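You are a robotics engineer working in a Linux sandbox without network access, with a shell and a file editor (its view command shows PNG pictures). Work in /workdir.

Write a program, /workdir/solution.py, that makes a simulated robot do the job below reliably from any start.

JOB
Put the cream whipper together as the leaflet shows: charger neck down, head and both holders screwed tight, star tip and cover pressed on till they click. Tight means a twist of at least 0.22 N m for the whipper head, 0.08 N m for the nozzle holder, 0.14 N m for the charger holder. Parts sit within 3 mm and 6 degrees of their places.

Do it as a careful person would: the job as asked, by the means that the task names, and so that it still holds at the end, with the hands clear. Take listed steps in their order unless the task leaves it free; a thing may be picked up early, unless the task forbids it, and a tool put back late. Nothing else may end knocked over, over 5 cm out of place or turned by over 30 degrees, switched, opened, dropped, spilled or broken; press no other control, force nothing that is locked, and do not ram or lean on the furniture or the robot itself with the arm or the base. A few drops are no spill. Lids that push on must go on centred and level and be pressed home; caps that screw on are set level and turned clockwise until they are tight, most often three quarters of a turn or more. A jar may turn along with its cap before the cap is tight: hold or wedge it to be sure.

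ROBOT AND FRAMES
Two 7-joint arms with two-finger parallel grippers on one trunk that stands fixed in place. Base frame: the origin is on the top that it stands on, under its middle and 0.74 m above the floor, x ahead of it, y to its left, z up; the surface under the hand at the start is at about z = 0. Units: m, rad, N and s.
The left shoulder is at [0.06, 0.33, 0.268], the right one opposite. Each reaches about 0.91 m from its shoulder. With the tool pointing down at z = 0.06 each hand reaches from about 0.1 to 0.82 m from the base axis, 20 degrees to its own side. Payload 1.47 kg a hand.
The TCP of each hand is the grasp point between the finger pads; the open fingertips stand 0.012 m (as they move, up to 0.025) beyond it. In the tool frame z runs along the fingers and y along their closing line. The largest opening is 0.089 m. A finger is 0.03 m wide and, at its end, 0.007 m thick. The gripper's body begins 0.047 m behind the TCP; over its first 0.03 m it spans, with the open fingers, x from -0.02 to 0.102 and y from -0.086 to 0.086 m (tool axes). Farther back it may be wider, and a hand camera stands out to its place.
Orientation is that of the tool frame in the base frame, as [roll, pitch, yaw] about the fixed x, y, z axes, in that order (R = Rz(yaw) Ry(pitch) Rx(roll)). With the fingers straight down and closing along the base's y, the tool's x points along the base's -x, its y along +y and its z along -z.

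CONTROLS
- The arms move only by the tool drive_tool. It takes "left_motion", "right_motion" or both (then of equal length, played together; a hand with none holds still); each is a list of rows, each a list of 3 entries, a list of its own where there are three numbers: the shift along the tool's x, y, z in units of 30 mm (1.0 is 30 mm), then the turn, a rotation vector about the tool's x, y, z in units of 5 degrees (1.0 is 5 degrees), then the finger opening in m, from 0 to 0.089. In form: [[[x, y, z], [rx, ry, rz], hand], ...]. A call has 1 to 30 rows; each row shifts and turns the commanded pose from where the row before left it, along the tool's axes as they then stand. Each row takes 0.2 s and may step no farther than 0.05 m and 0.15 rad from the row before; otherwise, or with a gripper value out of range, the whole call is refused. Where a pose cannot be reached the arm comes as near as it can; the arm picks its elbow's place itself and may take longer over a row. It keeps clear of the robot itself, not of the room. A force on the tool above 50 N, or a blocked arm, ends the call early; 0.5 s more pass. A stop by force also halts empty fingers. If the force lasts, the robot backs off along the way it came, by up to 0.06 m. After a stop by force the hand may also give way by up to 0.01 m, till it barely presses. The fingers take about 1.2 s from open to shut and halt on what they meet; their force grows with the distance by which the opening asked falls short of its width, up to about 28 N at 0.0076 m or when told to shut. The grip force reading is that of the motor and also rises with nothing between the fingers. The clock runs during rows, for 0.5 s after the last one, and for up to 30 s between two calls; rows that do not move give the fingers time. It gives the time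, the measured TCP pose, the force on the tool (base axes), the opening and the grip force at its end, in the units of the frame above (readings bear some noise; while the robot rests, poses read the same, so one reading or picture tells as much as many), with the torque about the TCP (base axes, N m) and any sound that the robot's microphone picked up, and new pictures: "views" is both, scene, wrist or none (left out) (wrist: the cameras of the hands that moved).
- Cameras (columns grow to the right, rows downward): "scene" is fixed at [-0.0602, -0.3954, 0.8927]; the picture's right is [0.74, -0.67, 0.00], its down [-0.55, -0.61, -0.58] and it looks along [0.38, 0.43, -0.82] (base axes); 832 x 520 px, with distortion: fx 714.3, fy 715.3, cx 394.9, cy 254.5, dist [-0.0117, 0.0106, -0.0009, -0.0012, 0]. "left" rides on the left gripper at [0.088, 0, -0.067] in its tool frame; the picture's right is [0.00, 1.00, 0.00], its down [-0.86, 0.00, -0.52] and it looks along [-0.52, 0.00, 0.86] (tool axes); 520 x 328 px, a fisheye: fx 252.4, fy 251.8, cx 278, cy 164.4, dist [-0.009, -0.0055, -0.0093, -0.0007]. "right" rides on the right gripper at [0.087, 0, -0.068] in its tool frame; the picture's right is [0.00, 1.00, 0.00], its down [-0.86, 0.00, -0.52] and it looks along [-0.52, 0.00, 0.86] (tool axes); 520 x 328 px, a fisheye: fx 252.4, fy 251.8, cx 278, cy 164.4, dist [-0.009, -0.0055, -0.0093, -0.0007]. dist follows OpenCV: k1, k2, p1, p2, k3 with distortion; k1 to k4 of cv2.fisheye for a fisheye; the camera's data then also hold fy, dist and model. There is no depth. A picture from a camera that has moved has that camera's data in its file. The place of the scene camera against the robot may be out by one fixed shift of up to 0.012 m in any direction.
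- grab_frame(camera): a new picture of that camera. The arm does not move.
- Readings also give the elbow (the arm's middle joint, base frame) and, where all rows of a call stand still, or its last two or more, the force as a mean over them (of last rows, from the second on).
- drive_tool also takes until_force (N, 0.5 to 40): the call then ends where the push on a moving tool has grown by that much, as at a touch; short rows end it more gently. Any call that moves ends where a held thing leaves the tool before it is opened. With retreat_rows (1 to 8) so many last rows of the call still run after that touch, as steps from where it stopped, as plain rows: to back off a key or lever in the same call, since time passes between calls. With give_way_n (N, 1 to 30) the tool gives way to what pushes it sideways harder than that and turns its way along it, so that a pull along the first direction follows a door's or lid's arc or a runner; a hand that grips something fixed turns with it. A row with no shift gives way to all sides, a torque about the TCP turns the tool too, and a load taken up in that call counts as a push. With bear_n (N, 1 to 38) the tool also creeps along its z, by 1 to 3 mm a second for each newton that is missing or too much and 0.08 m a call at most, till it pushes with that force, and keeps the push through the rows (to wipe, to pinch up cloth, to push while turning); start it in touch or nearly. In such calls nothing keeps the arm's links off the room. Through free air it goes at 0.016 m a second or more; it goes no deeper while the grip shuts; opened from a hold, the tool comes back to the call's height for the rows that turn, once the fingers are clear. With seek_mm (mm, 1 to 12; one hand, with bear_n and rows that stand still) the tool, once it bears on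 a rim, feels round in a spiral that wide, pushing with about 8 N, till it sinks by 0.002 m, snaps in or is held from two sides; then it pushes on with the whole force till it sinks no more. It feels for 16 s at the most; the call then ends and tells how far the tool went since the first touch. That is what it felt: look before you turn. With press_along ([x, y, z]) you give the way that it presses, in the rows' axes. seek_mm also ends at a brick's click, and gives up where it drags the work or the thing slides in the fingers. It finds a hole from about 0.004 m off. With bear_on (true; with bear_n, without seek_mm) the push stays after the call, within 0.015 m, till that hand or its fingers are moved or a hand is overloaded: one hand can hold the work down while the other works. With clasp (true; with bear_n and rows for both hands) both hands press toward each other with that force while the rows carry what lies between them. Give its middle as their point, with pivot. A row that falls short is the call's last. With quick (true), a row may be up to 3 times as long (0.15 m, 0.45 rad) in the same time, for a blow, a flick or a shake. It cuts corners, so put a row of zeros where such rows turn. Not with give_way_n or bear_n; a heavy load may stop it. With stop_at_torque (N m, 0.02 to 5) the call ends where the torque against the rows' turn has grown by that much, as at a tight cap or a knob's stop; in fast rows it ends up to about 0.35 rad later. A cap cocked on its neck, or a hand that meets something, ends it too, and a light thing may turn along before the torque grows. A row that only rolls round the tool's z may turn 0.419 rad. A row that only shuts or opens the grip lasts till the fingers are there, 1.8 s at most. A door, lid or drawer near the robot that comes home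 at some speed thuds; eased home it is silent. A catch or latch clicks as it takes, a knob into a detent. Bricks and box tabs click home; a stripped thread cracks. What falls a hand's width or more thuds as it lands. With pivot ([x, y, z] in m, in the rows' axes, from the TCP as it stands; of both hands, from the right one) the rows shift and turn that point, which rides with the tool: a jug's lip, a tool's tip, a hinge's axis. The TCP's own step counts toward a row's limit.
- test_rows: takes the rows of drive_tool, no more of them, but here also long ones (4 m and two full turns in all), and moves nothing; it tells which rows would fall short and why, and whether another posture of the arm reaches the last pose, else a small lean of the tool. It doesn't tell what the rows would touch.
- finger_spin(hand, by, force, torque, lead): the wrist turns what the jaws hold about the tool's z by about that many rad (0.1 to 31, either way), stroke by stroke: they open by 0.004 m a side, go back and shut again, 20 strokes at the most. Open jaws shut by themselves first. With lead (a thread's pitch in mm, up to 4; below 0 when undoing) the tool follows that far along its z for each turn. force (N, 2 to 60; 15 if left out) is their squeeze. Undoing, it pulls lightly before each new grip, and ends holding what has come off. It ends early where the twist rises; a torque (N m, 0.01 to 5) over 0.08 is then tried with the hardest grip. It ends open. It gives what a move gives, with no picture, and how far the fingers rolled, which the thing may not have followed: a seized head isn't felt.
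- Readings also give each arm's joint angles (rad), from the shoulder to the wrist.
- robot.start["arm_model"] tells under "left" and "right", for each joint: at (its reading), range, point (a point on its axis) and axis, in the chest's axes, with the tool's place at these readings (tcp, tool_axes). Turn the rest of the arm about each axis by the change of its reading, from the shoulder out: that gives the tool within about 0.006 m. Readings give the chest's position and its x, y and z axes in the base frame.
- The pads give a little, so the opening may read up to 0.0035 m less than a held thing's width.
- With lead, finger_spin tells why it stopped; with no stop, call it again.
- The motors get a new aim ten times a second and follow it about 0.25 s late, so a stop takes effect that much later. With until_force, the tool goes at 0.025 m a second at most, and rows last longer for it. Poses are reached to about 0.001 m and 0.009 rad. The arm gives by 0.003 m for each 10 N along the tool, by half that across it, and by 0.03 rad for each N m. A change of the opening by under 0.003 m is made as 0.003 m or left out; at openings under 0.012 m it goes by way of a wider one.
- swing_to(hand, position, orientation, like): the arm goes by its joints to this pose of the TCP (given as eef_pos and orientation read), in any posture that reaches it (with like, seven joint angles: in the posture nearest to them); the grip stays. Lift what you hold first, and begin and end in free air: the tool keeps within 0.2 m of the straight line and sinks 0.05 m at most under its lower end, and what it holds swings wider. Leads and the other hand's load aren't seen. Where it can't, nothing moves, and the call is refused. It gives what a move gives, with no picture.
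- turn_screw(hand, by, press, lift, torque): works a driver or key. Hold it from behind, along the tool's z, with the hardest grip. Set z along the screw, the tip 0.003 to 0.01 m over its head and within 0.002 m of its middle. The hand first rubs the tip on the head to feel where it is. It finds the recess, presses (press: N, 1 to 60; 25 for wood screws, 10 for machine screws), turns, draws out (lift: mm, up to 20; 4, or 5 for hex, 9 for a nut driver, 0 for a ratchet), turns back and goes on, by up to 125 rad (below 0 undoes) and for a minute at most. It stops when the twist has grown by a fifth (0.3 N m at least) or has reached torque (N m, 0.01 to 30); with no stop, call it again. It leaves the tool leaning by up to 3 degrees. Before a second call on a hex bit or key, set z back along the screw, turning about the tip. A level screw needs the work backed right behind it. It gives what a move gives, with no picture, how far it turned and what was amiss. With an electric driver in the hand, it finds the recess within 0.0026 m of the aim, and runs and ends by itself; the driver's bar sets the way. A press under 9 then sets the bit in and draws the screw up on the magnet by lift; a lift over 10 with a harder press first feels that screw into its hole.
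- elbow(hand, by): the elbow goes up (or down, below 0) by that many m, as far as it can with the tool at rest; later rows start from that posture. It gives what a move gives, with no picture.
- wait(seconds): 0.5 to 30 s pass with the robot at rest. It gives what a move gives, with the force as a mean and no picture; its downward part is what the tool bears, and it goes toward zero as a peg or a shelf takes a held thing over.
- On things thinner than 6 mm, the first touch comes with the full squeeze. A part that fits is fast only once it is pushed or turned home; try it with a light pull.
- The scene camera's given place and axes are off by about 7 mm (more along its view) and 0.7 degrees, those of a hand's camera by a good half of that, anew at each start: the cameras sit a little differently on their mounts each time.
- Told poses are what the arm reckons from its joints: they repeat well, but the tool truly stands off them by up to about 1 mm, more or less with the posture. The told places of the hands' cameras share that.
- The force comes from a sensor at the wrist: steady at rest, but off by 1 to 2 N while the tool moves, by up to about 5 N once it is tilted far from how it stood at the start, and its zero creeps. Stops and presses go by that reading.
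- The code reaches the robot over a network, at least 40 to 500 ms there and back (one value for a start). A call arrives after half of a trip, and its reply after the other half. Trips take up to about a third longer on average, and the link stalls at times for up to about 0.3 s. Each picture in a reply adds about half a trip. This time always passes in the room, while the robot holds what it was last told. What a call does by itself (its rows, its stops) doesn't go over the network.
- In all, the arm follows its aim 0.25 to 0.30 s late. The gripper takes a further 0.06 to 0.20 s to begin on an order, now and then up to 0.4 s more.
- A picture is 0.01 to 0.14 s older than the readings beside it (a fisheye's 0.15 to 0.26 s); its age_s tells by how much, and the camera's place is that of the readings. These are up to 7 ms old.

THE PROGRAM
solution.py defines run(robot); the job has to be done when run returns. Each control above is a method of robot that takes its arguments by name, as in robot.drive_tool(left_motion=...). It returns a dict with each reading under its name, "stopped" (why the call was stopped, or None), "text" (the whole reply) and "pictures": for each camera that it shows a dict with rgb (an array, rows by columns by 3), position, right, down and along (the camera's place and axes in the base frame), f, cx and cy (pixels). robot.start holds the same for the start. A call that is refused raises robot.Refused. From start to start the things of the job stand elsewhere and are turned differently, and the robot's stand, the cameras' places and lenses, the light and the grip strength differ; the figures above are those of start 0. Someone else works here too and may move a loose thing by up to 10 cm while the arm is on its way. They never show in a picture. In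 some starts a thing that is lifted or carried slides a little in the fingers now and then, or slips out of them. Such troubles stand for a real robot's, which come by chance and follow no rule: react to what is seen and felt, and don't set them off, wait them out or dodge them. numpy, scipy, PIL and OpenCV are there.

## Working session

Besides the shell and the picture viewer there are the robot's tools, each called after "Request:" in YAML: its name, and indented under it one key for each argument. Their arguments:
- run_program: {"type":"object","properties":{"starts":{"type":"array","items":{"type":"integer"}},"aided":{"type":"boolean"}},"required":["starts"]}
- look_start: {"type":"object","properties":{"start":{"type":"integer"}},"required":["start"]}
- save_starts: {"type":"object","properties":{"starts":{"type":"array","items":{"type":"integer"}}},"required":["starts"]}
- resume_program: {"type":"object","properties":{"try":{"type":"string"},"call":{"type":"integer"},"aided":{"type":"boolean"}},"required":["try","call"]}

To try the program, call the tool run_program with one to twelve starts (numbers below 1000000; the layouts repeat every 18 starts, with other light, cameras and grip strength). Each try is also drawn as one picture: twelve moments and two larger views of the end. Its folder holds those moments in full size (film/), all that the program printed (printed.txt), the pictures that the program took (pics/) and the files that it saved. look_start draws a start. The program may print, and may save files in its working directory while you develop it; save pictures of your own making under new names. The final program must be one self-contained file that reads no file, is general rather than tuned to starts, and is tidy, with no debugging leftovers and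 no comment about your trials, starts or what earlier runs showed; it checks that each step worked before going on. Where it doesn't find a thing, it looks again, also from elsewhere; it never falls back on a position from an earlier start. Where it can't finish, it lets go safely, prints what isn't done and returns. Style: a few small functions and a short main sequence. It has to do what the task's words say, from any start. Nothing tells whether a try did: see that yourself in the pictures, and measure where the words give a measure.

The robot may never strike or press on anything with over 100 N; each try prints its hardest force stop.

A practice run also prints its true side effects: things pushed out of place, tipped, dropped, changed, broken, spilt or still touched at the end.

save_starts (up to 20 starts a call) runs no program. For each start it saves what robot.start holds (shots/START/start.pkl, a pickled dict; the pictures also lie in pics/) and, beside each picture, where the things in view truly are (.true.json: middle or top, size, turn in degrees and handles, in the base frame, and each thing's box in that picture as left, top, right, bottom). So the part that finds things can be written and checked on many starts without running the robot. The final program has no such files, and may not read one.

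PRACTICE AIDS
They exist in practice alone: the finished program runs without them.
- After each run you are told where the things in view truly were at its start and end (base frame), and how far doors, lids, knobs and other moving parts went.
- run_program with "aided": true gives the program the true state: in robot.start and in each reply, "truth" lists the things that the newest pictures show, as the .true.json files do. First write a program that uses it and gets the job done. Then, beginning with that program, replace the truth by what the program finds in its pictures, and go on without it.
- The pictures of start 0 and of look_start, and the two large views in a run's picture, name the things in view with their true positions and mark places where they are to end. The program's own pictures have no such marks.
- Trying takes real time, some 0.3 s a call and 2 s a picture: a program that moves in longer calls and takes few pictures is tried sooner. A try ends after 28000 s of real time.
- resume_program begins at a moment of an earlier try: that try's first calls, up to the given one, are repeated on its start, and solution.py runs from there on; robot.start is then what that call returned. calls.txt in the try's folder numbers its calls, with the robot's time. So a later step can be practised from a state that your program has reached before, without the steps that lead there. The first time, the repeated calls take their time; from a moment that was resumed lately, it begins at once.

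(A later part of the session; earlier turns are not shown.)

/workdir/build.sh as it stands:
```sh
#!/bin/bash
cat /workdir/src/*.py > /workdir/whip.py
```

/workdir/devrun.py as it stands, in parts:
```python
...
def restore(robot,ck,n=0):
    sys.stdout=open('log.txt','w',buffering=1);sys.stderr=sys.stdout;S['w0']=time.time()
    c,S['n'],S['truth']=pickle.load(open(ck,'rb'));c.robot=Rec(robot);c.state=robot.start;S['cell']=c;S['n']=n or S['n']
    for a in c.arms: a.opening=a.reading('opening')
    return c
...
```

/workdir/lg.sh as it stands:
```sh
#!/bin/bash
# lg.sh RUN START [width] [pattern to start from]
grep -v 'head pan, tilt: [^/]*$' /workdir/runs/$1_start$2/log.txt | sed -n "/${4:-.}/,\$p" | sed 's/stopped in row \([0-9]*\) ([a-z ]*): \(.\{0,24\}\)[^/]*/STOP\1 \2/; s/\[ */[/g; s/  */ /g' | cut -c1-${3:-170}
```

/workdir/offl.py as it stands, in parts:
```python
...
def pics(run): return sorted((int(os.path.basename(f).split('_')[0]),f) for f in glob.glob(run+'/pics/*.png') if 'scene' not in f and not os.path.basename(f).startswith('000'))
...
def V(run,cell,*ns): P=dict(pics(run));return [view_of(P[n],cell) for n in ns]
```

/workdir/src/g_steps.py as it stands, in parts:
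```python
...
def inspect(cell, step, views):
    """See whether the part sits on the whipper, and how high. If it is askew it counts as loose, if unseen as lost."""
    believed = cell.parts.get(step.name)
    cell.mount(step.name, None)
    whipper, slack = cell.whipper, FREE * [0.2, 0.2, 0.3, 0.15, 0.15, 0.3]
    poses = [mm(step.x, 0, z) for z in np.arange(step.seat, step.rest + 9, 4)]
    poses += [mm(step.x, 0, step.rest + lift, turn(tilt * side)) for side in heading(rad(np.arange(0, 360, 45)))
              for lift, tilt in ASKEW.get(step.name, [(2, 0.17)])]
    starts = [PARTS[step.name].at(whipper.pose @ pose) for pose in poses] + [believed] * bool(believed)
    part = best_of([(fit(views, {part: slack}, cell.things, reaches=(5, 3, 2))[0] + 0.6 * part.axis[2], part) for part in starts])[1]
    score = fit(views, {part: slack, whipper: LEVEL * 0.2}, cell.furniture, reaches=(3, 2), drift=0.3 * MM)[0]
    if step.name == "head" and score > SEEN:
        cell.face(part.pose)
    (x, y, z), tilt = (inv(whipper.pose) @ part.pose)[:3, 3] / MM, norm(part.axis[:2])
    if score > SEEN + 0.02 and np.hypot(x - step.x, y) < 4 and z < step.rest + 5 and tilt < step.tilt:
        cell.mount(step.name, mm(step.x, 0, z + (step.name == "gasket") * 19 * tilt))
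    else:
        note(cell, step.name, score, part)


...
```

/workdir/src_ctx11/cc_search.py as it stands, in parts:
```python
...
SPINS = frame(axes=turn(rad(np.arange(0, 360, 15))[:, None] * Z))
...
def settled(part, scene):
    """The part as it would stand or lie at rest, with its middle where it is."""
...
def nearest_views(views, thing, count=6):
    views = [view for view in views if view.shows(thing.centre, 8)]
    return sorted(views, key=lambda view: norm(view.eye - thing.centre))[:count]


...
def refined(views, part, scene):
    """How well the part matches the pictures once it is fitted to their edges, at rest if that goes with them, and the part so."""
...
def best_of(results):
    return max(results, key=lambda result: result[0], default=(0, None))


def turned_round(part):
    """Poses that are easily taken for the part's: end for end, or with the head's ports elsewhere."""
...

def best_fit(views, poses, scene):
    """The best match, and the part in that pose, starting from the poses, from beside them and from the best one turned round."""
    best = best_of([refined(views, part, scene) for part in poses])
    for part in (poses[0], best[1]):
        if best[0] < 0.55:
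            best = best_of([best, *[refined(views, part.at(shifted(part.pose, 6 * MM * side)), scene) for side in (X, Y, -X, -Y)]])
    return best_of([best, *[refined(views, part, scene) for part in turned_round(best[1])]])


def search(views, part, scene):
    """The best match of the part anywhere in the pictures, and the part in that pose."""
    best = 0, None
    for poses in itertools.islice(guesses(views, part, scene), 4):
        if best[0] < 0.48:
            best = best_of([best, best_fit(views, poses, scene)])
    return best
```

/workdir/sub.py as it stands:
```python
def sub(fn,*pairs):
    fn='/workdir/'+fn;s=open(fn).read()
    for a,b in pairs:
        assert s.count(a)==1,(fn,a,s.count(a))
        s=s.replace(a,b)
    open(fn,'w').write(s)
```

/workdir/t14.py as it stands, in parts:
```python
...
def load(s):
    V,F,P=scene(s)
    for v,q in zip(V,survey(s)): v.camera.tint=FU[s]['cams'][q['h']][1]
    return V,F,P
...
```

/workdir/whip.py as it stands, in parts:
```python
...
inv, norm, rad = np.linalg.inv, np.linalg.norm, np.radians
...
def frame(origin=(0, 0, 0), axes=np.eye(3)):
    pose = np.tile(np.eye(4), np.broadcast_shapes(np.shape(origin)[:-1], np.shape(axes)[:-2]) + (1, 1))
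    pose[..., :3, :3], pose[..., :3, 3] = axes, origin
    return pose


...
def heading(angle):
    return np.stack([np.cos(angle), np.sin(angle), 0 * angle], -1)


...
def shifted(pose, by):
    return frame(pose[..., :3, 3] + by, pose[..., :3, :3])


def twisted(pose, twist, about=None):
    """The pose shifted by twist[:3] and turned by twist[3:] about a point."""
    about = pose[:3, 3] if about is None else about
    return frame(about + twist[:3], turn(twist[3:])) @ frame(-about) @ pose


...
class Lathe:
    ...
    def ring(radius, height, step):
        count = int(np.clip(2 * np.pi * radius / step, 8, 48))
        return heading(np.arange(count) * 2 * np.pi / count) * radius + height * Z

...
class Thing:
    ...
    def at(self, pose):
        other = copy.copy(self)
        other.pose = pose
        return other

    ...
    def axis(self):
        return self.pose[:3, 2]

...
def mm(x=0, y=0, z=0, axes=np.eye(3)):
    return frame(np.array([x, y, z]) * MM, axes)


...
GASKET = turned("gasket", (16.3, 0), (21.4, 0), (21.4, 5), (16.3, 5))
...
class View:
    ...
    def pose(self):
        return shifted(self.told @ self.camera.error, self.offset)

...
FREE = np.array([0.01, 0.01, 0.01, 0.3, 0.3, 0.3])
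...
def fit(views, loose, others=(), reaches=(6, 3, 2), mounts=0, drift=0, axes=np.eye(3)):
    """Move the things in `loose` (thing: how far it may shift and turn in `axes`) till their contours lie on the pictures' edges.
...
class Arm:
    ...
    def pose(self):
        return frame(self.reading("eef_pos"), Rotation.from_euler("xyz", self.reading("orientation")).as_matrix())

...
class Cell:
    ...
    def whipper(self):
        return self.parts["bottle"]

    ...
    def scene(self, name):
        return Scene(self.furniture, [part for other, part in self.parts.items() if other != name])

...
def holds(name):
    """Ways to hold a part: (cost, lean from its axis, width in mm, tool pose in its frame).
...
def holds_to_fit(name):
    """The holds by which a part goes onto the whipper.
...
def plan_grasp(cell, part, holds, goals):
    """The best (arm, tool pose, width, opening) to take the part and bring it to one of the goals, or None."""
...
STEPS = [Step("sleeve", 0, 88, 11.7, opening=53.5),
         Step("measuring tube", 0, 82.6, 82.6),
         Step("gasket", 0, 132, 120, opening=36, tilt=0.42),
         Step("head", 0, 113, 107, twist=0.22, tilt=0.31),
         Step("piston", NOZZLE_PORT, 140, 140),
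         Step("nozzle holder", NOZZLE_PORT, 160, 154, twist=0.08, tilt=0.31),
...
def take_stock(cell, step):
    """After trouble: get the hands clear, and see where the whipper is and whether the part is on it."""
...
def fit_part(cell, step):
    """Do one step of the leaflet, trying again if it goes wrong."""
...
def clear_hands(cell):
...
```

```bash
cd /workdir && python3 - <<'E'
from sub import sub
sub('src/cc_search.py',
('''def best_fit(views, poses, scene):
''','''def leaning(views, ring, scene):
    """The best match of a ring that rests on its edge and leans on something, and the ring in that pose."""
    def fitted(part):
        return fit(views, {part: FREE}, scene.boards + scene.others, reaches=(8, 5, 3, 2))[0] - 0.1, part

    views, flat = nearest_views(views, ring), settled(ring.at(frame(ring.centre * [1, 1, 0])), scene).pose
    return best_of([fitted(ring.at(twisted(flat, np.r_[0 * Z, tilt * np.cross(Z, side)], flat[:3, 3] + ring.size * side)))
                    for side in heading(rad(np.arange(0, 360, 45))) for tilt in (0.55, 1.05) if views])


def best_fit(views, poses, scene):
'''),
('''    return best_of([best, *[refined(views, part, scene) for part in turned_round(best[1])]])
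''','''    if best[1].name == "gasket" and best[0] < 0.48:
        return best_of([best, leaning(views, best[1], scene)])
    return best_of([best, *[refined(views, part, scene) for part in turned_round(best[1])]])
'''))
sub('src/g_steps.py',("np.hypot(x - step.x, y) < 4 and z < step.rest + 5 and","np.hypot(x - step.x, y) < 4 and step.seat - 3 < z < step.rest + 5 and"))
E
./build.sh; cat > t_lean.py <<'E'
from offl import *
import devrun,time
run='runs/083_start2016'
cell=pickle.load(open(run+'/ck_gasket.pkl','rb'))[0]
cell.parts.pop('gasket');print(GASKET.size)
ns=[n for n,f in pics(run)]
for name,sel in [('survey',[n for n in ns if 270<=n<=323]),('close',[333,340,343]),('close2',[n for n in ns if n>343][3:6])]:
    vs=V(run,cell,*sel);t=time.time()
    s,p=search(vs,GASKET,cell.scene('gasket'));print(name,sel[:3],round(s,2),p.centre*1e3,np.degrees(np.arccos(abs(p.axis[2]))),p.axis,time.time()-t)
cell.parts['gasket']=p
goals=cell.whipper.pose@mm(0,0,132)@SPINS
for hs,g in((holds_to_fit('gasket'),goals),(holds('gasket'),shifted(p.pose,0.05*Z)@SPINS)):
    r=plan_grasp(cell,p,hs,g)
    if r: print(r[0].side,r[1][:3,3]*1e3,r[1][:3,2],r[1][:3,1])
E
python3 t_lean.py
```

```text
0.024448231535638874
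survey [270, 273, 276] 0.54 [313.6 -22.7  21.1] 54.47530296373112 [0.  0.8 0.6] 3.274583101272583
close [333, 340, 343] 0.62 [313.4 -23.2  18.9] 52.84156540419078 [0.  0.8 0.6] 1.837923288345337
close2 [362, 368, 372] 0.57 [313.8 -22.8  19.2] 53.55833588731075 [0.  0.8 0.6] 1.774625539779663
right [295.5   1.6  34.1] [-0.  -0.4 -0.9] [ 1.  0. -0.]
right [313.9 -17.4  30.3] [-0.  -0.4 -0.9] [ 1.  0. -0.]
```

```bash
cd /workdir && sed -i 's/flat\[:3, 3\] + ring.size \* side/flat[:3, 3] + 0.021 * side/' src/cc_search.py && ./build.sh && cat > solution.py <<'E'
import sys; sys.path.insert(0,'/workdir')
import devrun
from devrun import *
def run(robot):
    c=restore(robot,'/workdir/runs/083_start2016/ck_gasket.pkl',215)
    step=W.STEPS[2];c.parts.pop('gasket')
    try:
        W.take_stock(c,step);W.fit_part(c,step);W.clear_hands(c)
    except Exception: traceback.print_exc(file=sys.stdout)
E
awk '/REFUSED/{print $1}' runs/083_start2016/log.txt | head -3; sed -n '214,216p' runs/083_start2016/calls.txt; for s in 2009 2010 2011 2012 2013 2014 2015 2017 2018 2019 2020; do echo "-- $s"; grep -E "^Trouble|^Stopped|passed its limit|blocked|thud" runs/083_start$s/log.txt | cut -c1-120 | uniq -c; done | grep -v -A0 "^$" | cut -c1-130
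```

```text
#776
214 328.7 s swing_to
215 330.5 s swing_to
216 333.0 s swing_to
-- 2009
-- 2010
      1 Trouble with the nozzle holder: the nozzle holder slipped out of the fingers.
-- 2011
      2 Trouble with the gasket: the gasket has not gone home.
      2 Trouble with the star tip: the right arm finds no free way.
      1 Trouble with the cover: the cover is not where it was.
-- 2012
-- 2013
      5 Trouble with the sleeve: the left arm finds no free way.
-- 2014
      1 Trouble with the measuring tube: the hand did not get to the measuring tube.
-- 2015
      1 Trouble with the measuring tube: the measuring tube slipped out of the fingers.
-- 2017
-- 2018
      1 Trouble with the gasket: the gasket has not gone home.
-- 2019
      1 Trouble with the head: the head slipped out of the fingers.
      1 Trouble with the head: the head is not where it was.
      1 Trouble with the piston: the piston does not sit right.
      1   #1266 2539s w4015 release drive l  p[262.7 -91.  198.7] F[ 1.   6.4 -1.6] Mz0.680 o27.2 g0 j7 -2.54 heard: thud
      1 Trouble with the star tip: the star tip does not sit right.
      1   #1469 2902s w4405 put_on swing l  p[328.6 -52.  236.8] F[4.5 7.7 0.3] Mz0.610 o0.0 g23 j7 -1.96 heard: thud / stopped 
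      1 Trouble with the cover: stopped (left hand): the held thing left the tool; the commanded pose is now the measured one.
      1 Trouble with the cover: the right arm finds no free way.
-- 2020
      1 Trouble with the measuring tube: the hand did not get to the measuring tube.
```

Request:
resume_program:
  try: "083_start2016"
  call: 215
  aided: true

```text
start 2016: the program ran to its end; ended at 560 s after 165 calls; force stops 0; side effects: none; picture: runs/084_start2016/film.png
truly, at the start (base frame, m): whipper bottle middle [0.305, -0.066, 0.059], turned -94.0 degrees; grip sleeve middle [0.246, 0.06, 0.032], turned 81.0 degrees; measuring tube middle [0.369, 0.275, 0.019], turned 159.0 degrees; gasket middle [0.42, 0.18, 0.022], turned 90.0 degrees; valve piston middle [0.225, -0.195, 0.028], turned 81.0 degrees; cream charger middle [0.449, -0.16, 0.033], turned -91.0 degrees; whipper head middle [0.411, 0.027, 0.038], turned -158.0 degrees; nozzle holder middle [0.484, -0.302, 0.021], turned 72.0 degrees; charger holder middle [0.24, -0.263, 0.024], turned -20.0 degrees; star tip middle [0.519, -0.245, 0.008], turned 34.0 degrees; tip cover middle [0.396, -0.278, 0.019], turned 141.0 degrees; drying board middle [0.358, -0.274, 0.019], turned -89.0 degrees; drying board middle [0.365, 0.13, 0.012], turned -90.0 degrees; leaflet middle [0.63, -0.07, 0.133], turned -90.0 degrees
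truly, at the end (base frame, m): whipper bottle middle [0.306, -0.067, 0.059], turned -94.0 degrees; grip sleeve middle [0.306, -0.066, 0.034], turned 80.0 degrees; measuring tube middle [0.306, -0.068, 0.108], turned -49.0 degrees; gasket middle [0.307, -0.067, 0.124], turned -172.0 degrees; valve piston middle [0.225, -0.195, 0.028], turned 81.0 degrees; cream charger middle [0.449, -0.16, 0.033], turned -91.0 degrees; whipper head middle [0.411, 0.027, 0.038], turned -158.0 degrees; nozzle holder middle [0.484, -0.302, 0.021], turned 72.0 degrees; charger holder middle [0.24, -0.263, 0.024], turned -20.0 degrees; star tip middle [0.519, -0.245, 0.008], turned 34.0 degrees; tip cover middle [0.396, -0.278, 0.019], turned 141.0 degrees; drying board middle [0.358, -0.274, 0.019], turned -89.0 degrees
```

```bash
cd /workdir && ./lg.sh 084 2016 170 | grep -E "gasket|TROUB" | cut -c1-140 | head -14; echo ---2013; ./lg.sh 083 2013 170 '=== sleeve' | sed -n '1,/=== meas/p' | grep -v -E "note|review" | cut -c1-130 | head -30
```

```text
 #229 inspect gasket 0.26 d[-0. -0.1 -1.1] err[-7.4 -44.1 101.9] tilt7/53 | whipper 0.56 d[-0.1 0.1 0. ] err[-0.6 0.5 0. ] tilt0/0 rel[-0.5 
 note gasket 0.26 REJ at[305.6 -67.1 119.9] err[-7.4 -44.1 101.9] tilt7/53
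=== gasket #229 t353 wall29
 #266 TROUBLE the right arm finds no free way <fit_part>put_on>fetch>locate>survey>go>
 note gasket 0.59 at[313.5 -22.8 20.8] err[0.5 0.2 2.8] tilt55/53
 note gasket 0.66 at[313.1 -23.3 19.5] err[0.1 -0.3 1.5] tilt53/53
 #300 review gasket cpu0
 plan gasket right lean30 z9 w7+16 cpu0
 #312 picked gasket o4.3
 #322 find_in_hand gasket 0.62 d[0. -0. 0.] err[1.2 1.5 -0.4] tilt2/1 | whipper 0.64 d[0.1 0. 0. ] err[0.7 0.7 0. ] tilt0/0 rel[0.8 -0.5 154
 #327 find_in_hand gasket 0.62 d[0. -0. 0.] err[1.1 1.5 -0.5] tilt0/1 | whipper 0.62 d[0. 0. 0.] err[1. 0.9 0. ] tilt0/0 rel[-0.5 0.8 139. ]
 #332 find_in_hand gasket 0.63 d[0. 0. 0.] err[1. 1.5 -0.6] tilt0/1 | whipper 0.64 d[0. 0. 0.] err[0.9 1.1 0. ] tilt0/0 rel[0.4 -0.1 138.9] 
 #340 inspect gasket 0.68 d[-0. 0. -0.1] err[1.5 0.6 -0.1] tilt0/1 | whipper 0.64 d[0.2 0. 0. ] err[1.1 1.1 0. ] tilt0/0 rel[-0.6 -0.4 129.4
 #377 inspect gasket 0.71 d[-0.1 0.3 -0.8] err[-0.8 0.5 0.2] tilt1/1 | whipper 0.56 d[-0.8 2.5 0. ] err[-0.3 0.8 0. ] tilt0/0 rel[-0.4 -0.5 
---2013
=== sleeve #67 t136 wall301
 plan sleeve left lean30 z41 w7+16 cpu7
 #79 TROUBLE the left arm finds no free way <run>fit_part>put_on>fetch>pick>reach_for>go>
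Trouble with the sleeve: the left arm finds no free way.
 #79 > take_stock
 plan sleeve left lean30 z41 w7+16 cpu7
 #104 TROUBLE the left arm finds no free way <run>fit_part>put_on>fetch>pick>reach_for>go>
Trouble with the sleeve: the left arm finds no free way.
 #104 > take_stock
 plan sleeve left lean30 z41 w7+16 cpu7
 #129 TROUBLE the left arm finds no free way <run>fit_part>put_on>fetch>pick>reach_for>go>
Trouble with the sleeve: the left arm finds no free way.
 #129 > take_stock
 plan sleeve left lean30 z41 w7+16 cpu7
 #154 TROUBLE the left arm finds no free way <run>fit_part>put_on>fetch>pick>reach_for>go>
Trouble with the sleeve: the left arm finds no free way.
 #154 > take_stock
 plan sleeve left lean30 z41 w7+16 cpu7
 #179 TROUBLE the left arm finds no free way <run>fit_part>put_on>fetch>pick>reach_for>go>
Trouble with the sleeve: the left arm finds no free way.
 #179 > take_stock
 plan sleeve left lean30 z41 w7+16 cpu7
 #214 picked sleeve o4.6
 route1 left cpu1 n0 put_on
 route1 left cpu1 n0 put_on
 route1 left cpu3 n0 put_on
 route1 left cpu3 n0 put_on
 route1 left cpu2 n0 put_on
 #223 find_in_hand sleeve 0.75 d[0.1 0.2 -0.1] err[0.2 1.7 0.6] tilt3/3 | bottle 0.57 d[0.1 0.3 0. ] err[0.5 0.7 0. ] tilt0/0 rel[
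 in hand moved [-1.4 3. 0.9] 3deg
```

```bash
cd /workdir && ./lg.sh 083 2011 200 '=== gasket' | sed -n '1,/=== head/p' | grep -E "inspect|push|lower|TROUB" | sed 's/ d\[[^]]*\]//g; s/| whipper [0-9.]*//' | cut -c1-130;  ./lg.sh 083 2018 200 '=== gasket' | sed -n '1,/=== head/p' | grep -E "inspect|push|lower|TROUB" | sed 's/ d\[[^]]*\]//g; s/| whipper [0-9.]*//' | cut -c1-130; grep nudge runs/083_start2011/calls_full.txt | head -42 | awk '{$2=$3=$4=$5=$6=""; print}' | sed 's/Mz.*//; s/  */ /g; s/\[ /[/g' | awk 'NR%2' | paste - - | cut -c1-110
```

```text
 #231 lower True z132.4 F[-0.6 -0.4 -0.1]
 #238 inspect gasket 0.76 err[-0.3 0. 0.9] tilt19/19  err[0.2 0.9 0. ] tilt0/0 rel[-0.2 -0.3 127.6] tilt19.4
 #268 push<37 clicked False z150.0
 #280 inspect gasket 0.70 err[1.3 -0.9 -0.3] tilt17/17  err[1.3 -0.1 0. ] tilt0/0 rel[1.2 -0.1 126.3] tilt16.8
 #280 TROUBLE the gasket has not gone home <run>fit_part>press_home>
 #293 inspect gasket 0.69 err[1.3 -1.2 -0.2] tilt17/17  err[1.5 -0.1 0. ] tilt0/0 rel[1.1 -0.3 126.4] tilt17.0
 #325 push<37 clicked False z153.1
 #337 inspect gasket 0.72 err[1.2 -0.7 0.2] tilt11/11  err[2. -0.3 0. ] tilt0/0 rel[-0.3 -0.5 124.8] tilt10.7
 #337 TROUBLE the gasket has not gone home <run>fit_part>press_home>
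 #350 inspect gasket 0.69 err[1.3 -0.9 0.6] tilt11/11  err[2.1 -0.5 0. ] tilt0/0 rel[-0.2 -0.6 125.2] tilt10.7
 #376 push<37 clicked False z151.1
 #388 inspect gasket 0.67 err[1.6 -0.3 -0.1] tilt1/0  err[1.1 -0.2 0. ] tilt0/0 rel[0.5 -0.1 121.4] tilt0.7
 #258 lower True z132.2 F[-0.4 0. 0.7]
 #265 inspect gasket 0.74 err[0.2 0.5 -0.4] tilt8/7  err[0.5 0.2 0. ] tilt0/0 rel[0.6 0.6 127.2] tilt7.6
 #298 push<37 clicked False z150.3
 #310 inspect gasket 0.73 err[0. 0.6 0.3] tilt9/9  err[0.5 0.4 0. ] tilt0/0 rel[0.4 -0.5 123.9] tilt9.3
 #310 TROUBLE the gasket has not gone home <run>fit_part>press_home>
 #323 inspect gasket 0.70 err[-0.1 0.5 0.4] tilt9/9  err[0.6 0.3 0. ] tilt0/0 rel[-0.3 0.5 123.9] tilt9.4
 #347 push<37 clicked False z149.8
 #359 inspect gasket 0.73 err[0.1 0.7 -0.1] tilt1/0  err[0.7 1.3 0. ] tilt0/0 rel[-0.4 0.6 120.4] tilt0.8
#251 p[271.2 -51.1 165.3] F[0.2 0. 0.3] 	#253 p[271.1 -51.4 163.3] F[0.3 0.1 0.5] 
#255 p[271.1 -50.9 161.8] F[-0.6 -0.8 4.2] 	#257 p[271.1 -51.5 159.6] F[-1.7 0.1 6.6] 
#259 p[270.3 -51.4 155.1] F[-1.5 -0.5 3. ] 	#261 p[270.1 -51.8 150.7] F[-0.4 -0.3 2.3] 
#263 p[270.4 -51.5 150.6] F[0.2 -0.4 6.1] 	#265 p[270.7 -50.9 149.6] F[-0.7 -2.1 9.6] 
#267 p[270.4 -51.4 149.5] F[-0.7 -1. 8.3] 	#302 p[272. -51.7 163.6] F[-0.3 0.1 0.5] 
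#304 p[272.3 -51.4 161.3] F[0. -0.4 2.6] 	#306 p[272.2 -51.3 160.5] F[-0.8 -1.3 6.2] 
#308 p[271.6 -51.1 159.8] F[-1.6 -2.4 10.6] 	#310 p[271.2 -51.1 159.5] F[-4.7 -2. 15.9] 
#312 p[271.3 -50.2 157.1] F[-2.8 -1.3 15.1] 	#314 p[271.4 -50.5 156.6] F[-3.6 -1.7 19.9] 
#316 p[271. -50.3 156.4] F[-4.2 -2.4 23.7] 	#318 p[271. -49.9 156. ] F[-4.5 -3. 29.1] 
#320 p[271.9 -50.9 152.3] F[-1.2 -3. 26.6] 	#322 p[273.8 -50.4 150.6] F[2.8 -2.1 27.2] 
#324 p[271. -52.6 151.2] F[0.2 -1.1 4.4] 	
```

```bash
cd /workdir; ls; wc -l src/*.py whip.py; ls tries 2>/dev/null | tail -5
```

```text
__pycache__
armdef.py
build.sh
cal0.py
cam0.pkl
col.pkl
col.py
covfeat.py
covset.pkl
covset.py
data.py
dev.py
devrun.py
ends.py
ex1.py
ex2.py
exp.py
exp_rel.py
exp_slv.py
fake.py
found.pkl
furn.pkl
geo.py
gt.pkl
gt.py
gt0.pkl
kin.py
lg.sh
lib0.py
o1.txt
o2.txt
offl.py
pics
plan_test.py
probe1.py
prof.json
prof.py
rec.py
runs
sheet.py
shots
slv.py
solution.py
src
src_ctx10
src_ctx11
src_ctx4
src_ctx5
src_ctx6
src_ctx7
src_ctx8
src_ctx9
start0
stub.py
sub.py
survey_exp.py
t1.py
t10.py
t11.py
t12.py
t13.py
t14.py
t15.py
t16.py
t17.py
t18.py
t19.py
t2.py
t20.py
t21.py
t22.py
t23.py
t24.py
t25.py
t3.py
t30.py
t31.py
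t32.py
t33.py
t34.py
t35.py
t4.py
t40.py
t41.py
t42.py
t43.py
t5.py
t6.py
t7.py
t8.py
t9.py
t_lean.py
v
whip.py
whip_v1.py
xcell.py
   231 src/a_geometry.py
    77 src/b_shapes.py
   190 src/c_vision.py
   209 src/cc_search.py
   291 src/d_arms.py
   173 src/e_tracking.py
   258 src/f_handling.py
   422 src/g_steps.py
  1851 whip.py
  3702 total
```

```bash
cd /workdir; cat src/f_handling.py
```

```text
# ---------------------------------------------------------------- taking parts and putting them down

def bands(name):
    """Where the jaws can close on a part: (opening, offset of their middle from its axis, from height, to height)."""
    if name == "sleeve":
        return np.array([(7.3, 26.2, 0, 45), (7.3, -26.2, 0, 45)]) * MM
    return [(a[0] + b[0], 0, a[1], b[1]) for a, b in PARTS[name].solids[0][0].sides if abs(a[0] - b[0]) < MM and b[1] - a[1] > 4 * MM]


@functools.cache
def holds(name):
    """Ways to hold a part: (cost, lean from its axis, width in mm, tool pose in its frame).

    The soft sleeve is pinched by its wall. The gasket creeps toward the fingertips, so it is taken deep.
    The camera should be on the upper side, from where it also sees the place that the part goes to.
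    """
    found = []
    for width, offset, low, high in bands(name):
        lean, aside, height = grid(rad(np.arange(-150, 151, 15)), np.arange(-9, 10, 3) * MM,
                                   np.arange(low - 9 * MM, high + 12 * MM, 2 * MM)).reshape(-1, 3).T
        tips = frame(np.c_[aside, 0 * aside + offset, height], turn(lean[:, None] * Y) @ DOWN)
        line = place(inv(tips), spread(low * Z, high * Z, MM))
        touch = (np.abs(line[..., 0]) < 13.5 * MM) & (-38 * MM < line[..., 2]) & (line[..., 2] < -0.4 * MM)
        length = touch.sum(1)
        off_middle = np.abs((line[..., 0] * touch).sum(1)) / np.maximum(length, 1)
        cost = (0.25 * np.abs(lean) + 0.8 * (1 - np.minimum(length / 17, 1)) + 8 * off_middle
                + 15 * np.abs(aside + 0.006 * np.sin(lean)) + (60 if name == "gasket" else -2) * height
                + 0.2 * np.maximum(-np.sin(lean), 0))
        tools = tips @ frame(-fingertip(width) * Z)
        found += [(cost[k], abs(lean[k]), width / MM, tools[k]) for k in np.flatnonzero(length >= min(7, touch.shape[1] - 1))]
    return found


def holds_to_fit(name):
    """The holds by which a part goes onto the whipper.

    The gasket stays round when the fingers' corners pinch its wall. Below the star tip's collar they would meet the nozzle holder.
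    """
    if name == "gasket":
        return [(0, rad(30), 7, mm(2, side * 18.4, 2, turn(-rad(30) * Y) @ DOWN) @ frame([-0.015, 0, -fingertip(0.006)]) @ roll)
                for side in (1, -1) for roll in SPINS[::12]]
    if name == "star tip":
        corners = np.outer([1, -1], 0.015 * X) + fingertip(0.019) * Z
        return [hold for hold in holds(name) if hold[2] > 19 and place(hold[3], corners)[:, 2].min() > -5 * MM]
    return [hold for hold in holds(name) if name != "head" or hold[1] == 0]


def end_holds(name):
    """Ways to hold a lying part from end to end, square to it or a little askew."""
    solid, found = PARTS[name].solids[0][0], []
    for tilt, skew in grid(rad([0, 8, -8]), rad([0, 12, -12, 24, -24])).reshape(-1, 2):
        axes = np.array([-Y, Z, -X]).T @ turn([tilt, 0, skew])
        low, high = np.percentile(solid.surface @ axes[:, 1], [0, 100]) + [-MM, MM]
        for aside, deep in grid(np.arange(-12, 13, 4) * MM, np.arange(2 * MM, solid.radius, 2 * MM)).reshape(-1, 2):
            middle = solid.height / 2 * Z @ axes
            tool = frame(axes @ [middle[0] + aside, (low + high) / 2, middle[2] + deep - fingertip(high - low)], axes)
            found.append((0.8 + 30 * (abs(aside) - deep) + 2 * abs(skew) + abs(tilt), np.pi / 2, (high - low) / MM - 2, tool))
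    return found


def room_for(tools, width, spare, things, within=0.012):
    """How much room the hand has at these poses, shut and opened by `spare` mm, and on its way up from them."""
    room = np.full(len(tools), within)
    for opening, lift in [(0, 0), (spare, 0), (spare, 0.015), (spare, 0.04), (spare, 0.075)]:
        free = room > 0
        if free.any():
            points = place(shifted(tools[free], lift * Z), gripper(round(width + opening)).surface[::2])
            room[free] = np.minimum(room[free], clearance(points, things, within))
    return room


def squared(part):
    """The pose of a turned part, turned about its axis so that its y is level."""
    return frame(part.pose[:3, 3], axes_from(part.axis, Z + 0.01 * X)) if len(part.solids) == 1 else part.pose


def grasps(cell, part, holds, goals):
    """Grasps with room both where the part is and at some of its goals: (cost, tool pose, width, opening, goals' tools)."""
    ground = [TABLE, *cell.furniture[:2]]
    near = [thing for thing in (*cell.room, *cell.things) if thing is not part and thing not in ground]
    tilt = np.arccos(np.clip(part.axis[2], -1, 1))
    ranked = [(cost + 0.5 * (lean - tilt) ** 2, *rest) for cost, lean, *rest in holds]
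    for cost, width, hold in sorted(ranked, key=lambda hold: hold[0]):
        tools = squared(part) @ SPINS @ hold
        tools = tools[(tools[:, 2, 2] < -0.4) & (np.abs(tools[:, 2, 1]) < 0.33)]
        tools = tools[clearance(place(tools, gripper(round(width)).surface[:230]), ground) > 0.8 * MM]
        tools = tools[clearance(place(tools, gripper(round(width + 3)).surface), [part]) > 0.9 * MM]
        if len(tools):
            at_goal = room_for(goals @ hold, width, 7, ground + near, 3 * MM)
            ends = (goals @ hold)[at_goal > max(1.4 * MM, 0.7 * at_goal.max())]
            for spare, haste in [(16, 0), (8, 0.15)] * bool(len(ends)):
                low, room = room_for(tools, width, spare, ground, 3 * MM), room_for(tools, width, spare, near)
                costs = cost + haste + 40 * (0.012 - room) + 100 * (6 * MM - low - at_goal.max()) + 2 * np.abs(tools[:, 2, 1])
                yield cost, [(costs[k], tools[k], width, width + spare, ends)
                             for k in np.flatnonzero((low > 1.3 * MM) & (room > 2 * MM))]


def plan_grasp(cell, part, holds, goals):
    """The best (arm, tool pose, width, opening) to take the part and bring it to one of the goals, or None."""
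    options = []
    for least, more in itertools.chain(grasps(cell, part, holds, goals), [(np.inf, [])]):
        options = sorted(options + more, key=lambda option: option[0])
        while options and (options[0][0] < least + 0.1 or len(options) > 150):
            batch, options = options[:16], options[16:]
            costs, tools = map(np.array, list(zip(*batch))[:2])
            strains = np.array([arm.descent(tools, CRUISE, batch[0][3]) for arm in cell.arms])
            totals = costs + 0.15 * np.where(strains < 4, strains, np.inf)
            for side, k in zip(*np.unravel_index(np.argsort(totals, None)[:6], totals.shape)):
                if np.isfinite(totals[side, k]) and cell.arms[side].descent(batch[k][4], 0.03, batch[k][3]).min() < 2.5:
                    return cell.arms[side], *batch[k][1:4]
    return None


def descend(arm, tool, what):
    stopped = arm.line(tool, until_force=5) and arm.line(tool, until_force=5)
    if norm((arm.pose - tool)[:3, 3]) > 3 * MM:
        arm.barred += [] if stopped else [arm.posture]
        raise Trouble(f"the hand did not get to the {what}")


def reach_for(arm, part, tool, opening):
    """Bring the open hand to the tool pose, with a last look at the part on the way."""
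    hold = inv(part.pose) @ tool
    arm.other.park()
    arm.rise()
    arm.grip(opening * MM)
    arm.go(arm.raised(tool)[None], 0, 3 * MM, tool[None])
    over = place(part.pose, part.surface)[:, 2].max() + 0.012 - place(tool, gripper(round(opening)).surface)[:, 2].min()
    arm.line(shifted(tool, over * Z))
    sight(arm.cell, [arm.look()], part)
    arm.line(shifted(part.pose @ hold, over * Z))
    descend(arm, part.pose @ hold, part.name)
    return hold


def lift_off(arm, unloaded):
    """Lift the load a little. If it is jammed askew and takes the whipper along, set that down again and turn the load upright."""
    for _ in range(3):
        arm.line(shifted(arm.pose, 0.012 * Z), step=0.004)
        if unloaded - arm.reading("ft_force")[2] < 3.5:
            return
        arm.line(shifted(arm.pose, -0.012 * Z), step=0.004)
        part = arm.carried[0]
        arm.line(twisted(arm.pose, np.r_[0 * Z, np.cross(part.axis, Z)], part.pose[:3, 3]), step=MM, until_force=10)
    release(arm)
    raise Trouble(f"the {part.name} is stuck")


def pick(part, arm, tool, width, opening):
    hold, unloaded = reach_for(arm, part, tool, opening), arm.reading("ft_force")[2]
    if part.name == "gasket":
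        arm.line(shifted(arm.pose, -3 * MM * Z), step=MM, until_force=2)
    arm.grip(0)
    if not arm.holding or not -7 < arm.reading("opening") / MM - width < 4:
        arm.grip(opening * MM)
        raise Trouble(f"the fingers did not close well on the {part.name}")
    arm.load, arm.grasped, arm.chances = arm.cell.parts.pop(part.name).at(inv(hold)), inv(hold), 2
    lift_off(arm, unloaded)
    arm.rise()
    if not arm.holding:
        arm.load, arm.cell.parts[part.name] = None, part
        raise Trouble(f"the {part.name} slipped out of the fingers")
    return arm


def release(arm):
    part, arm.load = arm.carried[0], None
    arm.grip(arm.reading("opening") + 8 * MM)
    arm.cell.parts[part.name] = part
    arm.rise()


def free_spots(cell, part):
    """Level places with room all round, the handiest first."""
    scene, spots = cell.scene(part.name), grid(np.arange(0.2, 0.47, 0.015), np.arange(-0.42, 0.43, 0.015), [0]).reshape(-1, 1, 3)
    disc = np.vstack([Lathe.ring(radius, 0, 0.01) for radius in np.arange(0.002, 0.07, 0.009)])
    floors = scene.ground(spots + disc * (part.size + 0.012) / 0.065)
    spots = (spots + floors[:, :1, None] * Z)[np.ptp(floors, axis=1) == 0]
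    others = [*cell.room[1:], scene.leaflet, *scene.others]
    room = np.min([thing.gap(spots[:, 0] + 0.02 * Z, 0.1) for thing in others], 0)
    free = clearance(spots + disc * 0.8 + 3 * MM * Z, scene.boards, MM) > 0
    costs = norm(spots[:, 0] - part.centre * [1, 1, 0], axis=1) + 3 * (0.1 - room) + 0.1 * ~free
    return spots[np.argsort(costs), 0][room[np.argsort(costs)] > part.size + 0.015]


def put_down(arm):
    """Set the load down on a free spot, as far as the hold allows standing if it is squat and lying if it is slim."""
    cell, part, width = arm.cell, arm.carried[0], arm.reading("opening") / MM
    ways = np.array([way.pose @ spin for way in lies(part) for spin in SPINS])
    ways = ways[((ways @ inv(arm.load.pose))[:, 2, 2] < -0.4) & (np.abs((ways @ inv(arm.load.pose))[:, 2, 1]) < 0.33)]
    unsafe = 4 * np.abs(ways[:, 2, 2] - (part.name in SQUAT))
    for spot in free_spots(cell, part)[:40:8]:
        tools = shifted(ways, spot) @ inv(arm.load.pose)
        low, high = [room_for(shifted(tools, lift * MM * Z), width, 8, [*cell.room, *cell.things], 3 * MM) > MM for lift in (2, 10)]
        with contextlib.suppress(Trouble):
            costs = np.where(high, unsafe + tools[:, 2, 2] + 3 * ~low, np.inf)
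            tool = tools[arm.go(shifted(tools, CRUISE * Z), costs, 5 * MM, tools)]
            arm.line(shifted(tool, 0.025 * Z))
            arm.line(shifted(tool, -3 * MM * Z), step=2 * MM, until_force=3)
            return release(arm)
    raise Trouble(f"there is no place to put the {part.name} down")


def shift_aside(cell, part):
    """Move a part that lies badly to a free spot, if possible by a hold that lets it be turned to a safer way of resting."""
    spots, rising = frame(free_spots(cell, part)[:1] + 3 * MM * Z), round(part.axis[2])
    for wanted in dict.fromkeys([rising + (rising < (part.name in SQUAT)), rising]):
        way = min(lies(part), key=lambda way: abs(way.axis[2] - wanted))
        goals = np.vstack([spots @ SPINS @ way.pose @ roll for roll in SPINS[::12]])
        if plan := plan_grasp(cell, part, holds(part.name) + end_holds(part.name), goals):
            return put_down(pick(part, *plan))
    raise Trouble(f"the {part.name} cannot be grasped where it lies")


def touch_lightly(arm, width):
    """Close the fingers a little farther each time, till they just touch."""
    for short in np.arange(0.6, 4, 0.5):
        arm.grip((width + 4.2) * MM)
        arm.grip((width - short) * MM)
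        if arm.reading("gripper_force") > 0.7:
            return


def unpeg(cell, gasket):
    """Lift the gasket off its peg from outside, so lightly that it stays round, and carry it low to a free spot."""
    plan = plan_grasp(cell, gasket, holds("gasket"), shifted(gasket.pose, 0.05 * Z) @ SPINS)
    if not plan:
        raise Trouble("the gasket cannot be grasped where it lies")
    arm, tool, width, opening = plan
    lifted, others = shifted(tool, 0.024 * Z), [thing for thing in (*cell.room, *cell.things) if thing is not gasket]
    points = place(lifted, gripper(round(opening)).surface[::2])
    for spot in free_spots(cell, gasket):
        way = (spot - gasket.centre) * [1, 1, 0]
        end = shifted(lifted, way + (spot[2] + MM - points[:, 2].min()) * Z)
        if (norm(way) > 0.06 and clearance(points + spread(0 * Z, way, 0.01)[:, None], others).min() > 5 * MM
                and room_for(shifted(end, 3 * MM * Z)[None], width, 16, others[1:])[0] > 0.5 * MM and arm.descent(end[None], 0.03, opening)[0] < 3):
            reach_for(arm, gasket, tool, opening)
            touch_lightly(arm, width)
            arm.line(shifted(arm.pose, 0.024 * Z), step=0.004)
            arm.line(shifted(lifted, way), step=0.008)
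            arm.line(end, step=0.004, until_force=5)
            arm.grip(opening * MM)
            gasket.pose = frame(spot)
            return arm.rise()
    raise Trouble("there is no place to put the gasket down")


def fetch(cell, name, goals):
    """Take a part so that it can go to one of the goals, shifting it first if it lies badly. Returns the arm that has it."""
    for _ in cell.attempts(6):
        locate(cell, name)
        part = cell.parts[name]
        if plan := plan_grasp(cell, part, holds_to_fit(name), goals):
            return pick(part, *plan)
        (unpeg if name == "gasket" else shift_aside)(cell, part)
    raise Trouble(f"the {name} cannot be taken the right way")
```

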